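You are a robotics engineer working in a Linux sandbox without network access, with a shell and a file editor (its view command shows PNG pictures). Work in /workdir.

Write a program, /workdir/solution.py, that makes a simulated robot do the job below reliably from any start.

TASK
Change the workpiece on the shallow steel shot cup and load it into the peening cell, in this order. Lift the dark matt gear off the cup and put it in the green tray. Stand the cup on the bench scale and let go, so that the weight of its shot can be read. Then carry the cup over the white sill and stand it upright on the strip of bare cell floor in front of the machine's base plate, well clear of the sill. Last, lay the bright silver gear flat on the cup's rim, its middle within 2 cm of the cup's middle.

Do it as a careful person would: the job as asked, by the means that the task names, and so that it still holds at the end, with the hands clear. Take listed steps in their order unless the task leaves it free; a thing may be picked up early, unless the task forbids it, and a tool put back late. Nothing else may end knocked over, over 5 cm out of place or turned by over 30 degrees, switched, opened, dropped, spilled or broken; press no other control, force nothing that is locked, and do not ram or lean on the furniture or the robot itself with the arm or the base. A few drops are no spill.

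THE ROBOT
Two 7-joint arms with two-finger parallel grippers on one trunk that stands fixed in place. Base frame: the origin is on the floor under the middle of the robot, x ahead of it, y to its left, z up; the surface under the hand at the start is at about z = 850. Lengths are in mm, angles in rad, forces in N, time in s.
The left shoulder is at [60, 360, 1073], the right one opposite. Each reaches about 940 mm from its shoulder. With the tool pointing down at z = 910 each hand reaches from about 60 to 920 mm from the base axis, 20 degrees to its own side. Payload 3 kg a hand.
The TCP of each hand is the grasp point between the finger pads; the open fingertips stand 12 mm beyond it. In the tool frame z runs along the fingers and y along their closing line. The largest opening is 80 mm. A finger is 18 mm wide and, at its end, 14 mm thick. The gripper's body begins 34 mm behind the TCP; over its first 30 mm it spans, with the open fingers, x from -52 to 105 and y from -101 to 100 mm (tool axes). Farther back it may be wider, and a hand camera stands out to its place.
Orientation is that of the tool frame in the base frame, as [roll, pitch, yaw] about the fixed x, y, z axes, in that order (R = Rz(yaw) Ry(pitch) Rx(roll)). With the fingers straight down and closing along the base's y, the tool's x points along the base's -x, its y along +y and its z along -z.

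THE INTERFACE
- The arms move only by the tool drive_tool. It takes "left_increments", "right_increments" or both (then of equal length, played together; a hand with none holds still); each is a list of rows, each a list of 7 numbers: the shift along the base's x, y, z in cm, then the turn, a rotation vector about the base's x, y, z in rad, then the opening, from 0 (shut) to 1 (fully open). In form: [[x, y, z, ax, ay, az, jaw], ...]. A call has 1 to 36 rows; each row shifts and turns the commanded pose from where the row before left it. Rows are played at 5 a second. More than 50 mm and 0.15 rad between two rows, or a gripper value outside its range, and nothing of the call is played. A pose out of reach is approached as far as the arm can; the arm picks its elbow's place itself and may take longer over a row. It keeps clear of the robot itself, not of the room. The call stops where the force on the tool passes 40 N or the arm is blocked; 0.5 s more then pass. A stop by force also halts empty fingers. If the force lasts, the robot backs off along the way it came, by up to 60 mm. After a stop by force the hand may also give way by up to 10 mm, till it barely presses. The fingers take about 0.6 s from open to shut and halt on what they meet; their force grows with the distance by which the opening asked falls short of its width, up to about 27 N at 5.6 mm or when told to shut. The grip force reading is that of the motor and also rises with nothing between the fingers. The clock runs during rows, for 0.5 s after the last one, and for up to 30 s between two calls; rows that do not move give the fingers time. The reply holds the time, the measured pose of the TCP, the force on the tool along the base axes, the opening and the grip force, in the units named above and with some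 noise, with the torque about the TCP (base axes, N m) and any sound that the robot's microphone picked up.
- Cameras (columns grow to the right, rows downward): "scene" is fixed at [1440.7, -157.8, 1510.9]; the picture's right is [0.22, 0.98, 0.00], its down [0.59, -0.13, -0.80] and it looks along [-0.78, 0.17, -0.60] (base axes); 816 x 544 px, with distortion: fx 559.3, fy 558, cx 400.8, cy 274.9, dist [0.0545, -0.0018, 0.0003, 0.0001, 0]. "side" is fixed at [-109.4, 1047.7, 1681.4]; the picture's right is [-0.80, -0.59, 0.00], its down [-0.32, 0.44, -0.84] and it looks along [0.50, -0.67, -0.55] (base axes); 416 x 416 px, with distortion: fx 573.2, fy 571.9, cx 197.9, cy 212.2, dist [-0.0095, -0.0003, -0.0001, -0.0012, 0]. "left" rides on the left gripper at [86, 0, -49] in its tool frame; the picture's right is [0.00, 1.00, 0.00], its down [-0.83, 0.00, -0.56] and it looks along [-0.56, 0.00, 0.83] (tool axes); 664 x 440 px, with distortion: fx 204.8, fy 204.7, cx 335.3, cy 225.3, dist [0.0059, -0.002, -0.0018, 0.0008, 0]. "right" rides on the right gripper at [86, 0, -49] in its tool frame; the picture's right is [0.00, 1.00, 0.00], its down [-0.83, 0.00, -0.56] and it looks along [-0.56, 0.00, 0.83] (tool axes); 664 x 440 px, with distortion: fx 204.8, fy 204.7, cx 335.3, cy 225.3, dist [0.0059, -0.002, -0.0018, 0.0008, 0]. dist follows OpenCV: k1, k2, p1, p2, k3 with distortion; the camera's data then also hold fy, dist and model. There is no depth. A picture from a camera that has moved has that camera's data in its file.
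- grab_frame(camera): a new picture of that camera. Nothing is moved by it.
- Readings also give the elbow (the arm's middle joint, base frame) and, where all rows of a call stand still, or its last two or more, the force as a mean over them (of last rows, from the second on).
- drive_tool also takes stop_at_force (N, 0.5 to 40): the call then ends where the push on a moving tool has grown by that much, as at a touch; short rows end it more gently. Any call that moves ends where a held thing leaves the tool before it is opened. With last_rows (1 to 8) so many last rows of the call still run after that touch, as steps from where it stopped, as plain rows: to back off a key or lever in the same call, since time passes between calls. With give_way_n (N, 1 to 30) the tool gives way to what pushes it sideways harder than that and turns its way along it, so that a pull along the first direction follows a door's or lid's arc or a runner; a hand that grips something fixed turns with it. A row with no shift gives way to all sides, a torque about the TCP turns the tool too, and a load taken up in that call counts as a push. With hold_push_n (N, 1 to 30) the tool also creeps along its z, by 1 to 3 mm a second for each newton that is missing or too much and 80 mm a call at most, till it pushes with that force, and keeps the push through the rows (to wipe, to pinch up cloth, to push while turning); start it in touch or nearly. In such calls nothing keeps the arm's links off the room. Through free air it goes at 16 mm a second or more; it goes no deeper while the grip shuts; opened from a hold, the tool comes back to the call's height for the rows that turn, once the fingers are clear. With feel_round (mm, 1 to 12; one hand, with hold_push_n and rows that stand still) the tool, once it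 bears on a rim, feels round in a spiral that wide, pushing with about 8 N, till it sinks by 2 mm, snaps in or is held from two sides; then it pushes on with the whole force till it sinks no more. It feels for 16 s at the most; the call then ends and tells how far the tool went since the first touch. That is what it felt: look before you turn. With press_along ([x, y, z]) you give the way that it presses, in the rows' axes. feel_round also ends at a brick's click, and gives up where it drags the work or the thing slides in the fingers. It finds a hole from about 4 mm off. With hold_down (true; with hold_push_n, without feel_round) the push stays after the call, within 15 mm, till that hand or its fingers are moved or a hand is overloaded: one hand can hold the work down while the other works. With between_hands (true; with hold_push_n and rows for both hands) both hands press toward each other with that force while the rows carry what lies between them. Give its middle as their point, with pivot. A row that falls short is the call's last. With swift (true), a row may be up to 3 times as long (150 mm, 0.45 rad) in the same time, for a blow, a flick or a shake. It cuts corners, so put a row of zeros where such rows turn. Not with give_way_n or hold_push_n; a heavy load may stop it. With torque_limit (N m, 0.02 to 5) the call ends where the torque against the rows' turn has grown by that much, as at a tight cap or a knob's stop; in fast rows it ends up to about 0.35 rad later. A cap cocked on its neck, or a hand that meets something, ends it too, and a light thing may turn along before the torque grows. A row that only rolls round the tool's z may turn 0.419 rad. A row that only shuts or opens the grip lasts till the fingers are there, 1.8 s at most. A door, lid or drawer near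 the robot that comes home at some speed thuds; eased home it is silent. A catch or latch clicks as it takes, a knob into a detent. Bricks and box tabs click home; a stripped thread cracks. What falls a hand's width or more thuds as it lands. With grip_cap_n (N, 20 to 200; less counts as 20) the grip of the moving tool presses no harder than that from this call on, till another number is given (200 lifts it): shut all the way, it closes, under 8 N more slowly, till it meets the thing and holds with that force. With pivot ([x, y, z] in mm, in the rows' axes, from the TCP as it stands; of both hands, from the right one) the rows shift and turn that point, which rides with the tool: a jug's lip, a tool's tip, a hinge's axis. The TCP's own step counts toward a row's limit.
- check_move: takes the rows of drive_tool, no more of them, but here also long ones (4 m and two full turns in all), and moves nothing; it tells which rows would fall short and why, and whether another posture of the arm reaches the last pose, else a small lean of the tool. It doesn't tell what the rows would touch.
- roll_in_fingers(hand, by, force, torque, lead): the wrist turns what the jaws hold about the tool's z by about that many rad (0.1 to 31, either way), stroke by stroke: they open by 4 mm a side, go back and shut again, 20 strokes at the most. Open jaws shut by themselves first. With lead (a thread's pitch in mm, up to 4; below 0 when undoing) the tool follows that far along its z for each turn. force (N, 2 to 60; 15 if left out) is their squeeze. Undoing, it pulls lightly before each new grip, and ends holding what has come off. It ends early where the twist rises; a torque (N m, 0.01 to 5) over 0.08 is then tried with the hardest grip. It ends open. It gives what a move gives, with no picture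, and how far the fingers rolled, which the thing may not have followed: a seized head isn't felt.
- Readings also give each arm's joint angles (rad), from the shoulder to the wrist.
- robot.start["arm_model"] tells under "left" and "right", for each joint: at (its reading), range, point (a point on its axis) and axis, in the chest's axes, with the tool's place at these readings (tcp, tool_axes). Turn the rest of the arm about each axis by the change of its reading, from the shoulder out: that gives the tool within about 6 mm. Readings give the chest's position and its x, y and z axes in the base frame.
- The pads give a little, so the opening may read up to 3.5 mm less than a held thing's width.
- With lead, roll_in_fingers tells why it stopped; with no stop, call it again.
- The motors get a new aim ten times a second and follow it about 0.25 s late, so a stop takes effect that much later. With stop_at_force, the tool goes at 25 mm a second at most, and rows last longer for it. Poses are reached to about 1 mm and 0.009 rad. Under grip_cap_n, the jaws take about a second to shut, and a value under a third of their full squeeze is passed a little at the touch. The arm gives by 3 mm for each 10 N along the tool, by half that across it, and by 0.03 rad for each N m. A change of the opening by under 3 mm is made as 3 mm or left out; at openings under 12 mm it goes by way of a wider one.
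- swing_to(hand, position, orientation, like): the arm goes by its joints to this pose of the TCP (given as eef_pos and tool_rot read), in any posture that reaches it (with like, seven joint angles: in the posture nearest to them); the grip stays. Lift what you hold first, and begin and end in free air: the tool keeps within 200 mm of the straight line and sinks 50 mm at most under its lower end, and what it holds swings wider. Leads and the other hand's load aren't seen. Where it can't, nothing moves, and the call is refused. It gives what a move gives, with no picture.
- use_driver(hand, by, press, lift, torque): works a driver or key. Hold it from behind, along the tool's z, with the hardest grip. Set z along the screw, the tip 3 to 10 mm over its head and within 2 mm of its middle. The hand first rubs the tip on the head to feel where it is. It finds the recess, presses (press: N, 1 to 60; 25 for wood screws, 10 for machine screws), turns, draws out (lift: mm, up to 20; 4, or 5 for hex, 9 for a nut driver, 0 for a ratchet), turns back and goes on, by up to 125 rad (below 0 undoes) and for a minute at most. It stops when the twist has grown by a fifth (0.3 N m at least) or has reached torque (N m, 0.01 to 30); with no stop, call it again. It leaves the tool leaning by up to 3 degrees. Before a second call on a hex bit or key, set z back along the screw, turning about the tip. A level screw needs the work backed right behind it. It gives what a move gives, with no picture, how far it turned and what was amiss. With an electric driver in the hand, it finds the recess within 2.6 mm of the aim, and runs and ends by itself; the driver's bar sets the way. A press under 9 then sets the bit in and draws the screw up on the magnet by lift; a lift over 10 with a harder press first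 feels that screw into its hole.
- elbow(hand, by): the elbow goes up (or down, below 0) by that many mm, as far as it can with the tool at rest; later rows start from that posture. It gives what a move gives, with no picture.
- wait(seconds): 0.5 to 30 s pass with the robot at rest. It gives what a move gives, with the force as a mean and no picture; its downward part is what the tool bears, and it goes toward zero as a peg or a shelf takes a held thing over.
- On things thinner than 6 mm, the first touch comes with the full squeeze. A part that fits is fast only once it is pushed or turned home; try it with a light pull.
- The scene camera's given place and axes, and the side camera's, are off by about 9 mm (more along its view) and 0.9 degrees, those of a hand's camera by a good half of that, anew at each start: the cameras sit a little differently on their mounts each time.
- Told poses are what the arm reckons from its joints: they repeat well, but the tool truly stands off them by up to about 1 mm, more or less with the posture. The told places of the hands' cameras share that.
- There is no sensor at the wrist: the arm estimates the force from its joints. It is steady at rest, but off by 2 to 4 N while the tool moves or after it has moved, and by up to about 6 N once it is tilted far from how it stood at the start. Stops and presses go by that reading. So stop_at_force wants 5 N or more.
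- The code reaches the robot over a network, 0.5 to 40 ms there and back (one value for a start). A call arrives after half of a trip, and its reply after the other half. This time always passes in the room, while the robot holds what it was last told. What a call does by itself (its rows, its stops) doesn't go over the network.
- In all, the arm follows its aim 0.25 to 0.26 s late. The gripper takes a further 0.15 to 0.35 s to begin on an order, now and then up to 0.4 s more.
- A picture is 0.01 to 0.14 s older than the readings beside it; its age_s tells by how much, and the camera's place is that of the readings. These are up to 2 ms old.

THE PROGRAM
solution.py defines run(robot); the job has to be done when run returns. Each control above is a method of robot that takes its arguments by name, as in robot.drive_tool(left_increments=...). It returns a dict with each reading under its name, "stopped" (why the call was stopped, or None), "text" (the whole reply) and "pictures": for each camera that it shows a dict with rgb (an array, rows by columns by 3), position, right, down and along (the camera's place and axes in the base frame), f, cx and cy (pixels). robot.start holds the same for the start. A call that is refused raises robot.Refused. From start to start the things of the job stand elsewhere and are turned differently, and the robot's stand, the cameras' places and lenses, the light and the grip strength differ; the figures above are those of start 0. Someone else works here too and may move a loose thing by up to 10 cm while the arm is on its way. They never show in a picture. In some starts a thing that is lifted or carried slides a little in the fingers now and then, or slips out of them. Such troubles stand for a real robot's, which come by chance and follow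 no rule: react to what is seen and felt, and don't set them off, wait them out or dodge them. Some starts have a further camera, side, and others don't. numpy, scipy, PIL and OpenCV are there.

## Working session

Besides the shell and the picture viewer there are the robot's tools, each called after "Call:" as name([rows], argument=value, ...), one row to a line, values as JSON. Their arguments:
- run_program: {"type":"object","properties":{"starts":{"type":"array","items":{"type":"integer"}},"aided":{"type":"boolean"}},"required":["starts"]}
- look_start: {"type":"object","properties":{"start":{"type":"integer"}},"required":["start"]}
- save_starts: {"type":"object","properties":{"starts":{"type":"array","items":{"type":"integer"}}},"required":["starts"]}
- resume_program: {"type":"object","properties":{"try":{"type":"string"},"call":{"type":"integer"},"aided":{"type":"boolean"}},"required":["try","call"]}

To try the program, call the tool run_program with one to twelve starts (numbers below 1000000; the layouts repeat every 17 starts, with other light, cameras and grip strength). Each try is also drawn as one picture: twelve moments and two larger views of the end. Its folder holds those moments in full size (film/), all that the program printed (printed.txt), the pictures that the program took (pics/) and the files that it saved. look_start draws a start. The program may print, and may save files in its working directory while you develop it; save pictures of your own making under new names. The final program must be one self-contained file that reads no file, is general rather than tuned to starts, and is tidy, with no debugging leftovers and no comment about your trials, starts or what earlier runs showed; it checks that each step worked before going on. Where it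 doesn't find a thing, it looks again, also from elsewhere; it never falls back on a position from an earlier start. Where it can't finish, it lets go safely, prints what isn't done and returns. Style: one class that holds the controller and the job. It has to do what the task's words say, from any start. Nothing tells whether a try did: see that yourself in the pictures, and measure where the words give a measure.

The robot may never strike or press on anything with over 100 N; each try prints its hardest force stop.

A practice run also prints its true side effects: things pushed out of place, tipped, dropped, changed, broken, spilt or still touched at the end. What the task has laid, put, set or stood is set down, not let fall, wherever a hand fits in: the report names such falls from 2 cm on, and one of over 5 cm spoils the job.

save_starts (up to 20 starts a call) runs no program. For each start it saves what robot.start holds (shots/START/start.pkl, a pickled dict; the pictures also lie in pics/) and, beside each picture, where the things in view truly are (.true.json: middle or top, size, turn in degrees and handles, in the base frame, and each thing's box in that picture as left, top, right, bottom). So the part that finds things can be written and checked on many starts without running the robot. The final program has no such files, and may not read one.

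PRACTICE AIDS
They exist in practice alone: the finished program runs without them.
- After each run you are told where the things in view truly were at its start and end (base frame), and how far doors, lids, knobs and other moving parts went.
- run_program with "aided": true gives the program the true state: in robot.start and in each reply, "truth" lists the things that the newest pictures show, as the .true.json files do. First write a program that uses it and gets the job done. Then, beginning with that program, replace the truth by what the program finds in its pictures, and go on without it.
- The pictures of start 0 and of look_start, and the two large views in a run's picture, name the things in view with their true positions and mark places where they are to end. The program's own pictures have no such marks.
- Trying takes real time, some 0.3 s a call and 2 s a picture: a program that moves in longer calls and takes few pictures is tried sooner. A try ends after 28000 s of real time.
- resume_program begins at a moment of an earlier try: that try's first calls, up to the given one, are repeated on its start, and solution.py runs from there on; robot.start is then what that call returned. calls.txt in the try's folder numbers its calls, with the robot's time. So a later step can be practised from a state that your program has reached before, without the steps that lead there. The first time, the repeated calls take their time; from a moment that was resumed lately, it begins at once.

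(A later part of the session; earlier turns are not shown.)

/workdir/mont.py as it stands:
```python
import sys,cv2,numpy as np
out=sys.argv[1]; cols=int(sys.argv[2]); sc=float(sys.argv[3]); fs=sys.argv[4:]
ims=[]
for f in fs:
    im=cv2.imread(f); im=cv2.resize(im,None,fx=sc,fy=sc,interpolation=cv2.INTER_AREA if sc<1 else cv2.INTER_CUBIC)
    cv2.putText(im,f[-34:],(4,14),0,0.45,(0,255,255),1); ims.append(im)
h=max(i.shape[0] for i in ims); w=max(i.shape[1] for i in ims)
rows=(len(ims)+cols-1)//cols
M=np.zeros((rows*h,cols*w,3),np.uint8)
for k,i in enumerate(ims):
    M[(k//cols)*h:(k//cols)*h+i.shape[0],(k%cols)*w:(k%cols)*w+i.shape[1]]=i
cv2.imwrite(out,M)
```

```bash
cd /workdir; for s in 53 54; do echo "#### $s"; grep -A1 -n "sightings\|felt\|calibrated" runs/006_start$s/log.txt | grep -v "drive_tool\|^--" | cut -c1-170 | tail -32; done; echo; grep -B12 -A14 "a finger met" runs/006_start69/log.txt | cut -c1-230; grep -h "felt" runs/006*/log.txt
```

```text
#### 53
25:    sightings matt gear ['0.66@[ 468. -205.  860.]', '0.43@[ 493. -109.  871.]']
26:    sightings green tray []
27:    sightings scale ['0.69@[389. 102. 868.]']
28:    sightings matt gear []
29:    sightings green tray []
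30:    sightings scale []
34:    sightings matt gear []
35:    sightings green tray []
36:    sightings scale ['0.59@[391. 108. 868.]']
37:    sightings matt gear ['0.62@[ 468. -207.  881.]']
38:    sightings green tray ['0.74@[ 539. -328.  872.]']
39:    sightings scale ['0.59@[ 611. -193.  868.]']
50:    calibrated right [-3.27  1.71 14.11] [-0.06 -0.08  0.02] [ 499.13 -112.76  875.98]
65:    felt bench 852.0 -> 850.4 [-3.23  1.31 15.2 ]
71:    sightings green tray ['0.53@[ 526. -332.  872.]', '0.34@[ 562. -341.  872.]', '0.33@[ 493. -326.  872.]']
72-    recognise green tray guess [ 539.22 -327.98  872.4 ] -> None []
75:    sightings green tray ['0.95@[ 525. -333.  872.]']
78:    sightings green tray ['0.52@[ 527. -334.  872.]', '0.33@[ 494. -325.  872.]', '0.32@[ 605. -280.  872.]']
79-    recognise green tray guess [ 525.25 -332.88  872.4 ] -> None []
82:    sightings green tray ['0.95@[ 522. -333.  872.]']
85:    sightings green tray ['0.52@[ 530. -334.  872.]', '0.33@[ 491. -325.  872.]', '0.32@[ 611. -283.  872.]']
86-    recognise green tray guess [ 522.25 -332.88  872.4 ] -> None []
89:    sightings green tray []
92:    sightings green tray ['0.95@[ 525. -333.  872.]']
95:    sightings green tray ['0.53@[ 527. -334.  872.]', '0.33@[ 494. -325.  872.]', '0.32@[ 605. -280.  872.]']
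96-    recognise green tray guess [ 525.25 -332.88  872.4 ] -> None []
100:    sightings green tray ['0.92@[ 525. -330.  872.]']
103:    sightings green tray ['0.52@[ 527. -331.  872.]', '0.34@[ 494. -325.  872.]', '0.32@[ 560. -340.  872.]']
104-    recognise green tray guess [ 525.25 -329.95  872.4 ] -> None []
108:    sightings green tray []
111:    sightings green tray ['0.95@[ 525. -333.  872.]']
112-PRINT Stopped: the green tray is nowhere to be seen. Not done: put the matt gear in the green tray; weigh the cup; stand the cup on the cell floor; lay the bright gea
#### 54
88-    recognise scale guess [401.62 150.12 868.4 ] -> [382.83 218.83 868.4 ] []
91:    sightings scale ['0.45@[404. 145. 868.]', '0.35@[394. 323. 868.]', '0.32@[434. 123. 868.]']
92-    recognise scale guess [382.83 218.83 868.4 ] -> [404.04 145.04 868.4 ] []
95:    sightings scale ['0.32@[533. 149. 868.]', '0.27@[383. 216. 868.]', '0.25@[483.  54. 868.]']
96-    recognise scale guess [404.04 145.04 868.4 ] -> [532.75 148.75 868.4 ] []
99:    sightings scale ['0.72@[402. 148. 868.]']
102:    sightings scale ['0.29@[528. 151. 868.]', '0.27@[380. 219. 868.]', '0.25@[398. 146. 868.]']
103-    recognise scale guess [401.62 147.62 868.4 ] -> None []
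109:    sightings scale ['0.72@[402. 148. 868.]']
112:    sightings scale ['0.31@[380. 219. 868.]', '0.28@[530. 151. 868.]', '0.26@[435. 166. 868.]']
113-    recognise scale guess [401.62 147.62 868.4 ] -> [380.33 218.83 868.4 ] []
116:    sightings scale ['0.45@[404. 145. 868.]', '0.36@[394. 320. 868.]', '0.33@[434. 128. 868.]']
117-    recognise scale guess [380.33 218.83 868.4 ] -> [404.04 145.04 868.4 ] []
120:    sightings scale ['0.31@[533. 149. 868.]', '0.27@[383. 216. 868.]', '0.26@[425. 161. 868.]']
121-    recognise scale guess [404.04 145.04 868.4 ] -> [532.75 148.75 868.4 ] []
124:    sightings scale []
127:    sightings scale ['0.71@[401. 150. 868.]']
130:    sightings scale ['0.31@[382. 219. 868.]', '0.27@[530. 156. 868.]', '0.26@[432. 149. 868.]']
131-    recognise scale guess [401.21 150.12 868.4 ] -> [382.42 218.83 868.4 ] []
134:    sightings scale ['0.45@[404. 148. 868.]', '0.38@[396. 323. 868.]', '0.32@[436. 123. 868.]']
135-    recognise scale guess [382.42 218.83 868.4 ] -> [403.63 147.54 868.4 ] []
138:    sightings scale ['0.32@[532. 149. 868.]', '0.29@[385. 216. 868.]', '0.26@[435. 221. 868.]']
139-    recognise scale guess [403.63 147.54 868.4 ] -> [532.34 148.75 868.4 ] []
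143:    sightings scale ['0.77@[402. 148. 868.]']
146:    sightings scale ['0.32@[530. 151. 868.]', '0.31@[383. 219. 868.]', '0.26@[425. 161. 868.]']
147-    recognise scale guess [401.62 147.62 868.4 ] -> [382.83 218.83 868.4 ] []
150:    sightings scale ['0.46@[402. 148. 868.]', '0.36@[397. 320. 868.]', '0.34@[434. 125. 868.]']
151-    recognise scale guess [382.83 218.83 868.4 ] -> [401.54 147.54 868.4 ] []
154:    sightings scale ['0.32@[528. 151. 868.]', '0.30@[380. 219. 868.]', '0.25@[433. 166. 868.]']
155-    recognise scale guess [401.54 147.54 868.4 ] -> [380.25 218.75 868.4 ] []
158:    sightings scale ['0.73@[402. 150. 868.]']
159-PRINT Stopped: the scale is nowhere to be seen. Not done: weigh the cup; stand the cup on the cell floor; lay the bright gear on the cup.

    recognise cup guess [ 799.8 -290.2  864.6] -> [ 800.65 -289.23  864.5 ] ['0.87@[ 801. -289.  864.]', '0.22@[ 787. -351.  864.]']
== rests cup [ 800.65 -289.23  864.5 ] seat [ 799.8 -290.2  850.5]
== transfer bright gear cup bench 850.5 sill 680 [-400.  206.] {'green tray': [378.4, -173.5, 872.5], 'scale': [357.8, 135.4, 868.5], 'matt gear': [378.0, -174.6, 864.5], 'bright gear': [290.1, -322.6, 860.5], 'cup': [800.7, -289.
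    plan bright gear [ 800.65 -289.23  864.5 ] cost 67 right tilt 0.52 yaw 0.66
#77 t115.1 drive_tool r n18 [348.3, -277.0, 929.6] rot[ 3.14 -0.52 -2.48] w56.0 g0 F[-0.5, 2.0, -0.4]   
  #78 picture right 
    recognise bright gear guess [ 290.11 -322.62  860.5 ] -> [ 289.59 -323.34  860.62] ['0.42@[ 290. -323.  861.]', '0.21@[ 165. -288.  861.]']
    plan bright gear [ 800.65 -289.23  864.5 ] cost 61 right tilt 0.52 yaw 0.66
#79 t116.7 drive_tool r n4 [290.5, -321.8, 924.1] rot[-3.14 -0.52 -2.48] w56.0 g0 F[-0.1, 1.0, 0.1]   
#80 t117.6 drive_tool r n2 [289.9, -323.9, 925.3] rot[-3.14 -0.52 -2.48] w56.0 g0 F[0.2, 1.4, 0.3]   
#81 t119.1 drive_tool r n5 [289.6, -323.8, 887.1] rot[-3.14 -0.52 -2.48] w56.0 g0 F[0.4, 1.6, -0.1]   
#82 t120.8 drive_tool r n6 [289.8, -323.7, 872.7] rot[-3.14 -0.52 -2.48] w56.0 g0 F[-1.2, 0.8, 1.3] touch stopped in row 6 (right hand):  
PRINT Trying again: a finger met something beside the bright gear.
#83 t122.4 drive_tool r n5 [289.5, -323.5, 925.0] rot[ 3.14 -0.52 -2.48] w56.0 g0 F[0.9, 1.0, -0.8]   
    plan bright gear [ 800.65 -289.23  864.5 ] cost 61 right tilt 0.52 yaw 0.66
#84 t123.8 drive_tool r n4 [347.1, -279.4, 930.1] rot[-3.14 -0.52 -2.48] w56.0 g0 F[0.0, 1.7, -1.2]   
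  #85 picture right 
    recognise bright gear guess [ 289.58 -323.35  860.5 ] -> [ 313.59 -379.8   860.29] ['0.81@[ 314. -380.  860.]', '0.23@[ 165. -289.  861.]']
#86 t126.9 drive_tool r n12 [370.4, -426.0, 930.6] rot[ 3.14 -0.52  2.46] w56.0 g0 F[0.9, 2.0, 2.6]   
  #87 picture right 
    recognise bright gear guess [ 313.59 -379.8   860.29] -> [ 313.15 -378.28  859.55] ['0.79@[ 313. -378.  860.]']
    plan bright gear [ 800.65 -289.23  864.5 ] cost 52 right tilt 0.35 yaw -0.17
#88 t128.8 drive_tool r n6 [372.1, -388.6, 930.8] rot[-3.14 -0.35  2.97] w56.0 g0 F[1.1, 1.1, 1.3]   
  #89 picture right 
    recognise bright gear guess [ 313.29 -378.4   860.5 ] -> [ 313.33 -378.71  859.17] ['0.66@[ 313. -379.  859.]']
    plan bright gear [ 800.65 -289.23  864.5 ] cost 51 right tilt 0.35 yaw -0.17
#90 t130.4 drive_tool r n4 [313.1, -378.4, 925.2] rot[-3.14 -0.34  2.97] w56.0 g0 F[1.6, 1.3, 2.4]   
    felt bench 852.0 -> 850.4 [-3.23  1.31 15.2 ]
    felt bench 850.3 -> 850.4 [ 5.25 -1.84 -7.59]
    felt bench 848.3 -> 850.7 [-4.21  1.29 -6.81]
    felt bench 850.4 -> 850.6 [-1.92  0.48 -7.75]
    felt bench 851.4 -> 850.8 [-0.07 -3.86  0.22]
    felt bench 850.8 -> 850.5 [1.53 5.53 0.53]
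```

```bash
cd /workdir && ls runs/006_start69/pics | head -8; ls runs/006_start69/pics | grep png | tr '\n' ' '; echo; grep -n "picture" runs/006_start54/log.txt | sed -n 14,18p; python3 mont.py v/a.png 2 0.9 runs/006_start69/pics/078_right.png runs/006_start69/pics/085_right.png $(ls runs/006_start54/pics/*right.png | sed -n '15p;16p')
```

```text
000_left.json
000_left.png
000_right.json
000_right.png
000_scene.json
000_scene.png
000_side.json
000_side.png
000_left.png 000_right.png 000_scene.png 000_side.png 002_left.png 003_right.png 005_left.png 006_right.png 009_left.png 010_right.png 014_right.png 016_right.png 019_right.png 021_right.png 024_right.png 036_right.png 047_right.png 050_right.png 052_right.png 061_right.png 071_right.png 075_right.png 093_right.png 096_right.png 104_right.png 106_right.png 109_right.png 118_right.png 128_right.png 
70:  #41 picture right 
79:  #48 picture right 
83:  #50 picture right 
86:  #52 picture right 
90:  #54 picture right [ WARN:0@0.007] global loadsave.cpp:275 findDecoder imread_('runs/006_start69/pics/078_right.png'): can't open/read file: check file path/integrity
Traceback (most recent call last):
  File "/workdir/mont.py", line 5, in <module>
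    im=cv2.imread(f); im=cv2.resize(im,None,fx=sc,fy=sc,interpolation=cv2.INTER_AREA if sc<1 else cv2.INTER_CUBIC)
                         ~~~~~~~~~~^^^^^^^^^^^^^^^^^^^^^^^^^^^^^^^^^^^^^^^^^^^^^^^^^^^^^^^^^^^^^^^^^^^^^^^^^^^^^^^
cv2.error: OpenCV(4.12.0) /io/opencv/modules/imgproc/src/resize.cpp:4208: error: (-215:Assertion failed) !ssize.empty() in function 'resize'
```

View /workdir/v/a.png

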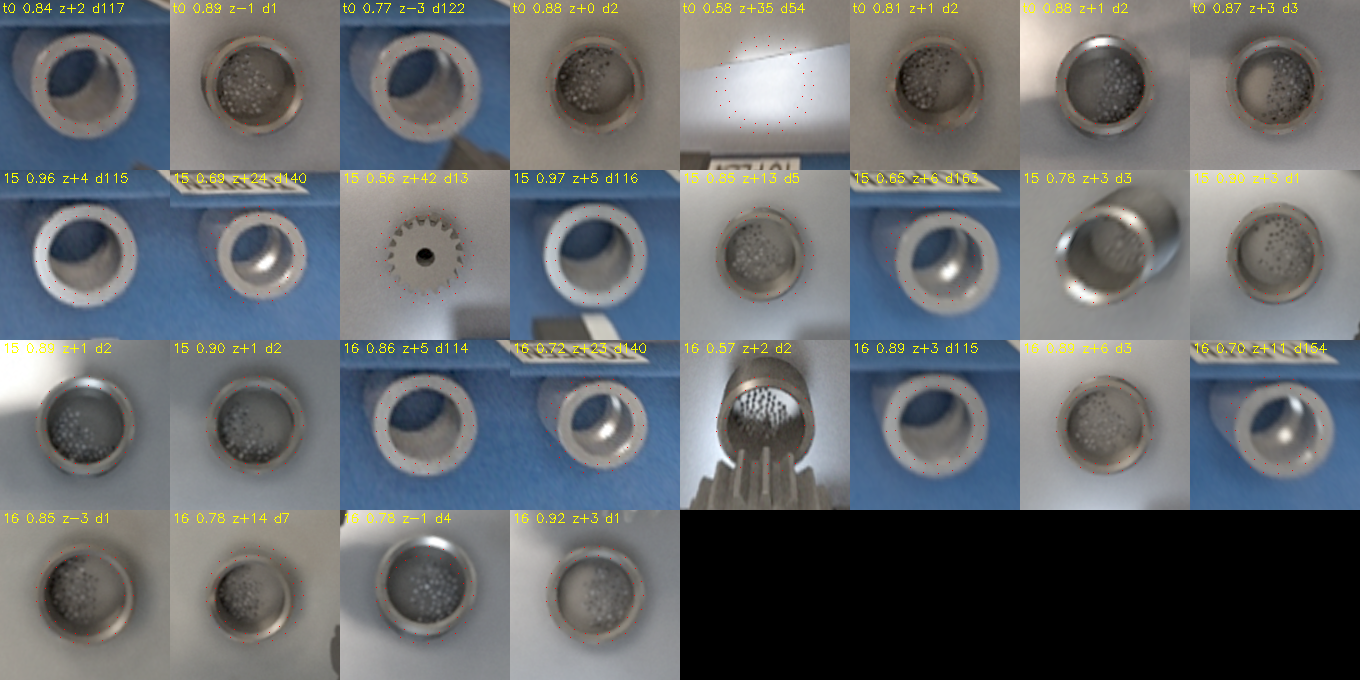

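```bash
cd /workdir; cat core.py
```

```text
"""Change the workpiece on the shot cup and load the cup into the peening cell.

Lengths are in mm and angles in rad, in the robot's base frame. A thing's place
is the middle of its top. A hand's pose is (x, y, z, yaw, tilt): fingers down,
leaned by tilt about their closing line so that the camera's side rises. Points
in a level plane are complex numbers, x + iy.
"""
import itertools

import cv2
import numpy as np
from scipy import fft, ndimage, optimize
from scipy.spatial.transform import Rotation

MATT, BRIGHT, CUP = "matt gear", "bright gear", "cup"
TRAY, SCALE, FLOOR = "green tray", "scale", "cell floor"

# The robot.
SIDE = {"left": 1, "right": -1}
SHOULDER = {"left": np.array([60.0, 360.0, 1073.0]), "right": np.array([60.0, -360.0, 1073.0])}
DOWN = np.diag([-1.0, 1.0, -1.0])
CAMERA = np.array([86.0, 0.0, -49.0])
FOLDED, STRETCHED = 242.0, 697.0  # usable distances from shoulder to wrist
SWIVELS = np.arange(-1.4, 3.25, 0.1)  # usable yaws, counted inward from the arm's direction
TILTS = np.radians([0, 10, 15, 20, 25, 30])
READY = 56.0  # opening with which the fingers pass a gear or the cup
HAND_HULL = np.array(
    [(x, side * y, z) for side in (-1, 1) for x in (-9, 9) for y, z in ((28, 12), (42, 12), (50, -10))]
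    + [(x, y, -34) for x in (-52, 30) for y in range(-100, 101, 50)]
    + [(105, -30, -40), (105, 30, -40)], float)

# The things: heights, the height at which each bears a load, and footprints.
BENCH = 850.0
HEIGHT = {MATT: 10.0, BRIGHT: 10.0, CUP: 14.0, TRAY: 22.0, SCALE: 18.0, FLOOR: 0.0}
SEAT = {TRAY: 4.0, SCALE: 18.0, CUP: 14.0, FLOOR: 0.0}
SIZE = {TRAY: (250.0, 115.0), SCALE: (170.0, 220.0)}
RADIUS = 21.0
SILL_HEIGHT, SILL_WIDTH, STRIP_WIDTH = 38.0, 28.0, 250.0
TOLERANCE = {TRAY: 25.0, SCALE: 35.0, FLOOR: 25.0, CUP: 7.0}

# How each thing's outline is matched: grid pitch, blur, faintest edge and the turns to try.
GEAR_SEARCH = (1.0, 0.5, 0.015, np.radians(np.arange(0, 20, 5)))
SEARCH = {
    MATT: GEAR_SEARCH,
    BRIGHT: GEAR_SEARCH,
    CUP: (0.8, 0.5, 0.015, [0.0]),
    TRAY: (3.0, 3.0, 0.02, np.radians(np.arange(0, 180, 3))),
    SCALE: (2.5, 2.0, 0.004, np.radians(np.arange(0, 360, 3))),
}
# The least share of the outline that has to fit, seen from afar and from close by.
FAR_SCORE = {MATT: 0.3, BRIGHT: 0.3, CUP: 0.45, TRAY: 0.7, SCALE: 0.57}
CLOSE_SCORE = {MATT: 0.4, BRIGHT: 0.4, CUP: 0.6, TRAY: 0.6, SCALE: 0.3}

# Poses of the left and the right hand from which the cell and the bench are seen.
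CELL_LOOKS = [
    ((520, 240, 1160, 0, -0.26), (520, -200, 1160, 0, -0.26)),
    ((520, 420, 1200, 0, -0.3), (520, 0, 1200, 0, -0.3)),
    ((500, 60, 1120, 0, -0.2), (500, -380, 1120, 0, -0.2)),
]
BENCH_LOOKS = [
    ((480, 120, 1070, 0, 0.35), (480, -460, 1070, 0, 0.35)),
    ((440, 360, 1080, 0, 0.35), (480, -170, 1070, 0, 0.35)),
    ((400, 0, 1060, 0, 0.35), (420, -600, 1060, 0, 0.35)),
    ((520, 240, 1080, 0, 0.2), (400, -320, 1060, 0, 0.35)),
    ((380, 480, 1080, 0, 0.35), (530, -30, 1060, 0, 0.2)),
]


class Job:
    """The arms' controller, the picture analysis and the steps of the job."""

    def __init__(self, robot):
        self.robot = robot
        self.troubles = (RuntimeError, LookupError, robot.Refused)
        self.reading = robot.start
        self.aim = {hand: self.measured(hand) for hand in SIDE}
        self.opening = dict.fromkeys(SIDE, 80.0)
        self.mount_error = {}  # shift and turn of each calibrated hand camera
        self.mount_views = {}  # the sightings from which that was worked out
        self.hand = None  # the hand at work; the other one is parked
        self.held = None
        self.hang = 0.0  # how far the held thing's underside is below the TCP
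        self.bench = BENCH
        self.bench_felt = False
        self.sill = None  # x of the sill's far edge
        self.plate = None  # y of the base plate's two ends
        self.place = {}
        self.turn = {}
        self.clutter = np.zeros(0, complex)
        self.outlines = self.make_outlines()

    # ------------------------------------------------------------- geometry

    @staticmethod
    def flat(point):
        return point[0] + 1j * point[1]

    @staticmethod
    def apart(a, b):
        return float(np.hypot(a[0] - b[0], a[1] - b[1]))

    @staticmethod
    def axes(pose):
        return Rotation.from_euler("ZY", pose[3:]).as_matrix() @ DOWN

    @staticmethod
    def tip_depth(tilt):
        """How far the lowest corner of a fingertip is below the TCP."""
        return 12 * np.cos(tilt) + 9 * np.sin(tilt)

    def azimuth(self, hand, point):
        return np.angle(self.flat(point) - self.flat(SHOULDER[hand]))

    def stretch(self, hand, pose):
        """Distance from the shoulder to the wrist with the hand at this pose."""
        fingers = self.axes(pose)[:, 2]
        arm = pose[:3] - 207 * fingers - SHOULDER[hand]
        along = arm @ fingers
        return np.hypot(along, np.linalg.norm(arm - along * fingers) - 88)

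    def within_reach(self, hand, pose):
        """The pose, shifted toward or away from the shoulder if the arm needs that."""
        stretch = self.stretch(hand, pose)
        shift = np.clip(stretch, FOLDED - 10, STRETCHED + 8) - stretch
        angle = self.azimuth(hand, pose)
        return pose + shift * np.array([np.cos(angle), np.sin(angle), 0, 0, 0])

    def view_pose(self, place, yaw, tilt, rise=0.0):
        """The pose from which the camera sees a place clear of the fingers."""
        camera = self.axes([0, 0, 0, yaw, tilt]) @ CAMERA
        z = rise + (self.travel_height(place[0]) if self.held else place[2] + 70)
        ahead = (z + camera[2] - place[2]) * np.tan(0.38 - tilt)
        spot = self.flat(place) - self.flat(camera) - ahead * np.exp(1j * yaw)
        return np.array([spot.real, spot.imag, z, yaw, tilt])

    def travel_height(self, x):
        """The lowest TCP height for moving about between the robot and x."""
        if not self.held:
            return self.bench + 75
        return self.bench + self.hang + (SILL_HEIGHT + 11 if x > self.sill - 110 else 40)

    def seat(self, target):
        """The point of the target on which a load is to stand."""
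        return self.place[target] + [0, 0, SEAT[target] - HEIGHT[target]]

    def ground(self, point):
        """Height of the scale, the tray's bottom, the sill or the bench, whichever lies under the point."""
        for name, (length, width) in SIZE.items():
            local = (self.flat(point) - self.flat(self.place[name])) * np.exp(-1j * self.turn[name])
            if abs(local.real) < length / 2 and abs(local.imag) < width / 2:
                return self.bench + SEAT[name]
        return self.bench + (SILL_HEIGHT if 0 < self.sill - point[0] < SILL_WIDTH else 0)

    # --------------------------------------------------------------- motion

    def measured(self, hand):
        position = self.reading[hand + "_eef_pos"]
        yaw, tilt, _ = Rotation.from_matrix(self.measured_axes(hand) @ DOWN).as_euler("ZYX")
        middle = self.azimuth(hand, position) - SIDE[hand] * SWIVELS.mean()
        return np.array([*position, middle + np.angle(np.exp(1j * (yaw - middle))), tilt])

    def measured_axes(self, hand):
        return Rotation.from_euler("xyz", self.reading[hand + "_tool_rot"]).as_matrix()

    def rows(self, hand, poses):
        """Rows of drive_tool that lead from the hand's aim through the poses."""
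        position, axes = self.aim[hand][:3], self.axes(self.aim[hand])
        if Rotation.from_matrix(self.measured_axes(hand) @ axes.T).magnitude() > 0.015:
            axes = self.measured_axes(hand)
        rows = []
        for pose in poses:
            turn = Rotation.from_matrix(self.axes(pose) @ axes.T).as_rotvec()
            rows.append(np.r_[(pose[:3] - position) / 10, turn, self.opening[hand] / 80].tolist())
            position, axes = pose[:3], self.axes(pose)
        return rows

    def move(self, goals, speed=220.0, touch=None):
        """Move hands to poses, starting and ending gently. With touch (N), tell if one was felt."""
        def line(hand, shares):
            start = self.aim[hand]
            return np.array([self.within_reach(hand, start + share * (goals[hand] - start)) for share in shares])

        steps = np.concatenate([np.diff(line(hand, np.linspace(0, 1, 21)), axis=0) for hand in goals]) * 20
        count = int(max(np.linalg.norm(steps[:, :3], axis=1).max() * 5 / speed,
                        np.linalg.norm(steps[:, 3:], axis=1).max() / 0.135)) + 1
        if count > 34:
            halfway = {hand: line(hand, [0.5])[0] for hand in goals}
            return self.move(halfway, speed, touch) or self.move(goals, speed, touch)
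        pace = np.convolve(np.ones(count), np.ones(1 if touch else min(count + 1, 3)))
        paths = {hand: line(hand, np.cumsum(pace) / pace.sum()) for hand in goals}
        order = {hand + "_increments": self.rows(hand, path) for hand, path in paths.items()}
        if touch:
            order["stop_at_force"] = touch
        self.reading = self.robot.drive_tool(**order)
        stopped = self.reading["stopped"]
        for hand, path in paths.items():
            actual = self.measured(hand)
            self.aim[hand] = path[-1]
            if stopped:
                self.aim[hand][2] = actual[2]
            for part, slack in ((slice(0, 3), 2.0), (slice(3, 5), 0.015)):
                if np.linalg.norm(actual[part] - self.aim[hand][part]) > slack:
                    self.aim[hand][part] = actual[part]
        if self.held:
            self.check_hold(stopped)
        if stopped and not touch:
            raise RuntimeError(f"the arm was held up ({stopped})")
        return bool(stopped)

    def check_hold(self, stopped):
        """Raise if the held thing has left the fingers, noting where it fell."""
        if stopped:
            self.reading = self.robot.wait(seconds=0.5)
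        if self.reading[self.hand + "_grip_width"] < 28:
            name, self.held = self.held, None
            fall = self.aim[self.hand]
            self.place[name] = np.array([fall[0], fall[1], self.ground(fall) + HEIGHT[name]])
            raise RuntimeError(f"the {name} slipped out of the fingers")

    def move_to_height(self, z, speed=90.0, touch=None):
        pose = self.aim[self.hand].copy()
        pose[2] = z
        return self.move({self.hand: pose}, speed, touch)

    def feel_down(self, pose, slack):
        """Lower the hand until it touches, at most slack below the pose. Return its height above the pose."""
        self.move({self.hand: pose + [0, 0, slack + 2, 0, 0]}, 25.0, touch=8)
        for _ in range(2):
            if not self.move({self.hand: pose - [0, 0, slack, 0, 0]}, 8.0, touch=7):
                return -np.inf
            if self.aim[self.hand][2] < pose[2] + 2.5:
                break
        return self.aim[self.hand][2] - pose[2]

    def travel(self, goal, hand=None):
        """Go to a pose above all low things, round the tall ones."""
        hand = hand or self.hand
        speed = 130.0 if self.held else 220.0
        start, goal = self.aim[hand].copy(), np.array(goal, float)
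        lowest = self.travel_height(max(start[0], goal[0]))
        goal[2] = max(goal[2], lowest)
        if start[2] < lowest - 2:
            start[2] = lowest
            self.move({hand: start}, 90.0)
        tall = self.fixtures()
        rooms = [self.room(pose, tall) for pose in np.linspace(start, goal, 16)]
        if min(rooms) < min(rooms[0], rooms[-1], 25) - 3:
            for end in (start, goal):
                aside = end.copy()
                aside[1] = np.clip(end[1], self.plate[0] + 80, self.plate[1] - 50)
                if aside[1] != end[1]:
                    self.move({hand: aside}, speed)
        self.move({hand: goal}, speed)
        if np.linalg.norm(self.aim[hand][:3] - goal[:3]) > 2:
            self.move({hand: goal}, speed)

    def set_fingers(self, opening):
        """Open or shut the working hand and return the width that it reaches."""
        self.opening[self.hand] = opening
        self.reading = self.robot.drive_tool(**{self.hand + "_increments": [[0, 0, 0, 0, 0, 0, opening / 80]]})
        return self.reading[self.hand + "_grip_width"]

    def park(self, hand):
        self.travel([300, 640 * SIDE[hand], 1150, 0, 0], hand)

    def employ(self, hand):
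        """Make this the working hand, with the other one out of its way."""
        if hand != self.hand:
            self.park(next(other for other in SIDE if other != hand))
            self.hand = hand

    # ------------------------------------------------------------- planning

    def fixtures(self):
        """The cell's posts, the air regulator beside the left one and the machine.

        An obstacle is (x, y, turn, half length, half width, rounding, top).
        """
        right, left = self.plate
        return np.array([
            (self.sill + 455, right - 580, 0, 500, 500, 0, np.inf),
            (self.sill + 455, left + 700, 0, 500, 500, 0, np.inf),
            (self.sill + 310, left + 610, 0, 500, 500, 0, self.bench + 165),
            (self.sill + STRIP_WIDTH + 500, 0, 0, 500, 2000, 0, self.bench + 150)])

    def obstacles(self, place, foot):
        """What stands higher than foot around a place, apart from the thing at that place."""
        rim = self.outlines[TRAY][0][::5] * np.exp(1j * self.turn[TRAY]) + self.flat(self.place[TRAY])
        edges = np.r_[rim, self.clutter[abs(self.clutter - self.flat(place)) > RADIUS + 7]]
        edges = edges[abs(edges - self.flat(place)) < 160]
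        found = [(edge.real, edge.imag, 0, 0, 0, 0, self.bench + HEIGHT[TRAY]) for edge in edges]
        found.append((self.sill - SILL_WIDTH / 2, 0, 0, SILL_WIDTH / 2 + 5, 2000, 0, self.bench + SILL_HEIGHT))
        found.append((*self.place[SCALE][:2], self.turn[SCALE], 70, 95, 19, self.place[SCALE][2]))
        for name in (MATT, BRIGHT, CUP):
            if name in self.place and name != self.held and self.apart(self.place[name], place) > 8:
                found.append((*self.place[name][:2], 0, 0, 0, RADIUS, self.place[name][2]))
        found = np.array(found)
        return np.r_[found[found[:, 6] > foot + 2], self.fixtures()]

    def room(self, pose, obstacles):
        """The least gap between the hand at this pose and the obstacles."""
        hull = (HAND_HULL @ self.axes(pose).T + pose[:3]).T[:, :, None]
        x, y, turn, length, width, rounding, top = obstacles.T
        local = (self.flat(hull) - x - 1j * y) * np.exp(-1j * turn)
        beside = np.hypot(np.maximum(abs(local.real) - length, 0), np.maximum(abs(local.imag) - width, 0))
        return np.maximum(beside - rounding, hull[2] - top).min()

    def stance(self, hand, place, tilt, wish, foot=None):
        """Cost and yaw of the best way to view a place and, given its foot, to put the fingers round it."""
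        obstacles = self.fixtures() if foot is None else self.obstacles(place, foot)
        options = []
        for yaw in self.azimuth(hand, place) - SIDE[hand] * SWIVELS:
< truncated lines 314-572 >
...ke a picture of a place, with the hand as near to the wished yaw and tilt as it can be."""
        options = []
        for lean in [self.aim[self.hand][4]] if self.held else sorted({tilt, *TILTS}, key=lambda t: abs(t - tilt)):
            cost, yaw = self.stance(self.hand, place, lean, wish, foot)
            options.append((cost, yaw, lean))
            if cost < 1000:
                break
        _, yaw, lean = min(options)
        if not self.held:
            self.opening[self.hand] = READY
        self.travel(self.view_pose(place, yaw, lean, rise))
        return self.photograph(self.hand)

    def examine(self, name, guess, wish, tilt, foot):
        """Look at a guess closely and follow what is seen. Return picture and top, or None."""
        for _ in range(3):
            picture = self.view(guess, wish, tilt, foot=foot)
            found = self.recognise(picture, name, guess)
            if found is None:
                return None
            top, turn = found
            if self.apart(top, guess) < 22:
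                self.place[name] = top if name in SIZE else self.settled(picture, name, top)
                self.turn[name] = turn
                self.note_clutter(picture, top)
                return picture, top
            guess = top
        return None

    def find(self, name, wish=None, tilt=None, foot=None, hints=()):
        """Measure where a thing is now, looking round from higher up if it has gone from its place."""
        wish = self.aim[self.hand][3] if wish is None else wish
        tilt = self.aim[self.hand][4] if tilt is None else tilt
        last = self.place[name]
        guesses = [last, *hints]
        for dx, dy, swivel in ((0, 0, 0), (0, 0, 1.5), (0, 200, 0), (0, -200, 0), (-150, 0, 0), (150, 0, 0), (0, 0, 0)):
            for guess in guesses:
                found = self.examine(name, guess, wish, tilt, foot)
                if found:
                    return found
            x = np.clip(last[0] + dx, 330, self.sill + 120)
            y = last[1] + dy if x < self.sill - 330 else np.clip(last[1] + dy, self.plate[0] + 80, self.plate[1] - 50)
            picture = self.view(np.array([x, y, last[2]]), wish - SIDE[self.hand] * swivel, tilt, rise=110)
            fits = self.sightings(picture, name, (x, y), 320, FAR_SCORE[name])
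            guesses = [top for _, top, _ in sorted(fits, key=lambda fit: self.apart(fit[1], last) / 800 - fit[0])[:2]]
        raise LookupError(f"the {name} is nowhere to be seen")

    def fit_mount(self, views, top, doubt):
        """The camera's mount error, the gear's top and the misfit, from views of a gear with its top near top."""
        def misfit(unknowns):
            error, point = unknowns[:6], unknowns[6:]
            terms = [error[:3] / 4, error[3:] / 0.007, [(point[2] - top[2]) / doubt]]
            for picture, sighted in views:
                camera = self.corrected(picture, error)
                ray = self.camera_axes(camera) @ self.camera_axes(picture).T @ (sighted - picture["position"])
                miss = camera["position"] + ray - point
                terms.append((miss - 0.75 * (miss @ ray) * ray / (ray @ ray)) / 0.5)
            return np.concatenate(terms)

        fit = optimize.least_squares(misfit, np.r_[np.zeros(6), top], x_scale="jac")
        return fit.x[:6], fit.x[6:], fit.cost

    def calibrate(self, name, hints=()):
        """Work out how the working hand's camera sits from three views of a gear. Return picture and top."""
        known = self.place[name]
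        for _ in range(3):
            swivel = np.clip(SIDE[self.hand] * (self.azimuth(self.hand, known) - self.aim[self.hand][3]), 0.2, 2.2)
            if self.apart(self.place[name], SHOULDER[self.hand]) > 640:
                swivel = 2.2
            views = []
            for offset, tilt in ((-1.0, 0.4), (0.0, 0.0), (1.0, 0.4)):
                wish = self.azimuth(self.hand, self.place[name]) - SIDE[self.hand] * (swivel + offset)
                views.append(self.find(name, wish, tilt, hints=hints))
            picture, top = views[-1]
            unmoved = self.bench_felt and self.apart(top, known) < 20
            error, top, misfit = self.fit_mount(views, *((known, 0.7) if unmoved else (top, 50.0)))
            if misfit < 15:
                self.mount_error[self.hand], self.mount_views[self.hand] = error, (views, top)
                picture = self.corrected(picture, error)
                self.place[name] = self.settled(picture, name, top)
                return picture, top
        raise RuntimeError(f"the views of the {name} do not agree")

    def easiest_to_view(self, places):
        """Index of the place round which the working hand can turn most freely."""
        return np.argmin([abs(self.apart(place, SHOULDER[self.hand]) - 520) for place in places])

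    def survey_cell(self):
        """Find the sill and the base plate."""
        pictures = []
        for poses in CELL_LOOKS:
            pictures += self.look_from(poses)
            sill_score, sill = max(self.fit_sill(picture) for picture in pictures)
            plate_score, plate = max(self.fit_plate(picture, sill) for picture in pictures)
            if sill_score > 300 and plate_score > 180 and 520 < plate[1] - plate[0] < 720:
                self.sill, self.plate = sill, plate
                return
        raise LookupError("the sill and the base plate are nowhere to be seen")

    def survey_bench(self):
        """Find the tray and the scale. Return the places that look like gears, the likeliest first."""
        fits = {MATT: [], TRAY: [], SCALE: []}
        for count, poses in enumerate(BENCH_LOOKS, 1):
            for picture in self.look_from(poses):
                for name, found in fits.items():
                    found += self.sightings(picture, name, picture["position"], 360, FAR_SCORE[name], HEIGHT[CUP])
                    found.sort(key=lambda fit: -fit[0])
            gears = []
            for _, top, _ in fits[MATT]:
                if all(self.apart(top, other) > 35 for other in gears):
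                    gears.append(top)
            if count > 1 and len(gears) > 1 and fits[TRAY] and fits[SCALE]:
                for name in SIZE:
                    _, self.place[name], self.turn[name] = fits[name][0]
                return gears
        missing = [name for name in SIZE if not fits[name]] or ["second gear"]
        raise LookupError(f"the {missing[0]} is nowhere to be seen")

    def brightness(self, picture, top):
        colours, _, grid = self.plan_view(picture, top, 16, 16, 1.0)
        return colours[abs(abs(grid - self.flat(top)) - 11) < 4].mean()

    def tell_gears_apart(self, gears):
        """Measure both gears. The matt one lies higher, on the cup; if neither does, it is the darker."""
        self.employ(min(SIDE, key=lambda hand: self.apart(SHOULDER[hand], self.place[TRAY])))
        self.place[MATT] = gears[self.easiest_to_view(gears[:2])]
        first = self.calibrate(MATT, gears)
        others = [top for top in gears if self.apart(top, first[1]) > 35]
        self.place[BRIGHT] = others[0]
        second = self.find(BRIGHT, tilt=0.0, hints=others[1:])
        step = first[1][2] - second[1][2]
        stacked = abs(step) > HEIGHT[CUP] / 2
        self.bench = first[1][2] - HEIGHT[MATT] - (HEIGHT[CUP] if stacked and step > 0 else 0)
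        if step < 0 if stacked else self.brightness(*first) > self.brightness(*second):
            first, second = second, first
        for name in SIZE:
            self.place[name][2] = self.bench + HEIGHT[name]
        for name, (picture, top) in ((MATT, first), (BRIGHT, second)):
            self.place[name] = self.settled(picture, name, top)
        self.place[CUP] = np.r_[self.place[MATT][:2], self.bench + HEIGHT[CUP]]

    # ------------------------------------------------------------- handling

    def feel_bench(self, pose):
        """Touch down with the open fingers, expected at the pose, and correct all heights by what is felt."""
        shift = self.feel_down(pose, 9)
        if abs(shift) > 9:
            raise RuntimeError("the fingertips did not meet the bench")
        self.move_to_height(self.aim[self.hand][2] + 3, 30.0)
        self.bench += shift
        self.bench_felt = True
        self.place = {name: place + [0, 0, shift] for name, place in self.place.items()}
        for hand, (views, top) in self.mount_views.items():
            self.mount_error[hand] = self.fit_mount(views, top + [0, 0, shift], 0.5)[0]

    def fetch(self, name, target):
        """Pick a thing up with the hand and the tilt that also serve at the target."""
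        for looks in range(4):
            cost, hand, tilt, yaw = self.plan(name, self.seat(target))
            if looks and hand == self.hand and np.abs(self.aim[hand][3:] - [yaw, tilt]).max() < 0.5:
                break
            self.employ(hand)
            if hand not in self.mount_error:
                self.calibrate((MATT, BRIGHT)[self.easiest_to_view([self.place[MATT], self.place[BRIGHT]])])
            self.find(name, yaw, tilt, self.place[name][2] - HEIGHT[name])
        if cost >= 1000 or hand != self.hand:
            raise RuntimeError(f"no hand reaches both the {name} and the {target}")
        x, y, top = self.place[name]
        tips = self.tip_depth(tilt)
        self.travel([x, y, top + tips + 30, yaw, tilt])
        self.move({hand: np.array([x, y, top + tips + 12, yaw, tilt])}, 90.0)
        if not self.bench_felt:
            self.feel_bench(np.array([x, y, self.ground((x, y)) + tips, yaw, tilt]))
        foot = self.place[name][2] - HEIGHT[name]
        raised = foot > self.ground((x, y)) + 6
        if raised and name == MATT:
            self.place[CUP] = np.array([x, y, foot])
        depth = foot + tips + (2.5 if raised else 1.4)
        if self.move({hand: np.array([x, y, depth, yaw, tilt])}, 20.0, touch=8):
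            if self.aim[hand][2] > depth + 5:
                raise RuntimeError(f"a finger met something beside the {name}")
            self.move_to_height(self.aim[hand][2] + 1)
        width = self.set_fingers(0.0)
        if not 33 < width < 44:
            self.set_fingers(max(READY, min(width + 12, 80)))
            raise RuntimeError(f"the fingers did not get hold of the {name}")
        self.held, self.hang = name, self.aim[hand][2] - foot
        self.move_to_height(max(self.travel_height(x), self.aim[hand][2] + 14), 60.0)

    def set_down(self, seat):
        """Lower the held thing onto the seat until it is felt to stand, and let go."""
        _, yaw = self.stance(self.hand, seat + [0, 0, HEIGHT[self.held]], *self.aim[self.hand][[4, 3]], seat[2])
        pose = np.array([seat[0], seat[1], seat[2] + self.hang, yaw, self.aim[self.hand][4]])
        self.travel(pose)
        if self.apart(self.aim[self.hand], pose) > 15:
            raise RuntimeError(f"the {self.held} cannot be brought to its place")
        if abs(self.feel_down(pose, 7)) > 11:
            raise RuntimeError(f"the {self.held} did not come to rest where it should")
        self.let_go()

    def let_go(self):
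        self.set_fingers(READY)
        pose = self.aim[self.hand]
        self.place[self.held] = np.array([pose[0], pose[1], pose[2] - self.hang + HEIGHT[self.held]])
        self.held = None
        self.move_to_height(pose[2] + 45)

    def transfer(self, name, target):
        """Put a thing on the target and see that it rests there; start afresh after any mishap."""
        for _ in range(6):
            try:
                if not self.held:
                    self.fetch(name, target)
                if target != FLOOR:
                    self.find(target, foot=self.seat(target)[2])
                seat = self.seat(target)
                self.set_down(seat)
                self.find(name)
                place = self.place[name]
                if self.apart(place, seat) < TOLERANCE[target] and abs(place[2] - HEIGHT[name] - seat[2]) < 2:
                    return
                print(f"The {name} does not rest properly on the {target}; taking it again.")
            except (RuntimeError, self.robot.Refused) as trouble:
                print(f"Trying again: {trouble}.")
                self.back_off()
        raise RuntimeError(f"the {name} could not be put on the {target}")

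    def back_off(self):
        """Rise clear of the bench after a mishap."""
        pose = self.aim[self.hand]
        try:
            self.move_to_height(max(pose[2], self.travel_height(pose[0])))
        except RuntimeError as trouble:
            print(f"While backing off: {trouble}.")

    # -------------------------------------------------------------- the job

    def unload(self):
        self.survey_cell()
        self.tell_gears_apart(self.survey_bench())
        self.transfer(MATT, TRAY)

    def weigh(self):
        self.transfer(CUP, SCALE)
        self.reading = self.robot.wait(seconds=3)

    def load(self):
        """Stand the cup on the part of the strip that is best reached with both it and the bright gear."""
        spots = [np.array([self.sill + depth, np.clip(shoulder[1], self.plate[0] + 110, self.plate[1] - 110), self.bench])
                 for shoulder in SHOULDER.values() for depth in (120, 105)]
        self.place[FLOOR] = min(spots, key=lambda spot: (
            self.plan(CUP, spot)[0] + self.plan(BRIGHT, spot + [0, 0, HEIGHT[CUP]])[0] - spot[0]))
        self.transfer(CUP, FLOOR)

    def cover(self):
        self.transfer(BRIGHT, CUP)
        if not 65 < self.place[CUP][0] - self.sill < STRIP_WIDTH - 45:
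            raise RuntimeError("the cup no longer stands in the middle of the bare strip")

    def withdraw(self):
        """Set down whatever is still held and take the working hand clear."""
        try:
            if self.held:
                origin = self.place[self.held] - [0, 0, HEIGHT[self.held]]
                self.set_down(origin)
        except self.troubles as trouble:
            print(f"Could not put back what was held: {trouble}.")
        try:
            if self.held:
                self.move_to_height(self.bench + self.hang - 6, 10.0, touch=7)
                self.let_go()
            if self.hand:
                self.park(self.hand)
        except self.troubles as trouble:
            print(f"Could not take the hand clear: {trouble}.")

    def run(self):
        steps = [
            (self.unload, "put the matt gear in the green tray"),
            (self.weigh, "weigh the cup"),
            (self.load, "stand the cup on the cell floor"),
            (self.cover, "lay the bright gear on the cup"),
        ]
        try:
            while steps:
                steps[0][0]()
                steps.pop(0)
            print("The job is done.")
        except self.troubles as trouble:
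            print(f"Stopped: {trouble}. Not done: {'; '.join(words for _, words in steps)}.")
        self.withdraw()


def run(robot):
    Job(robot).run()
```

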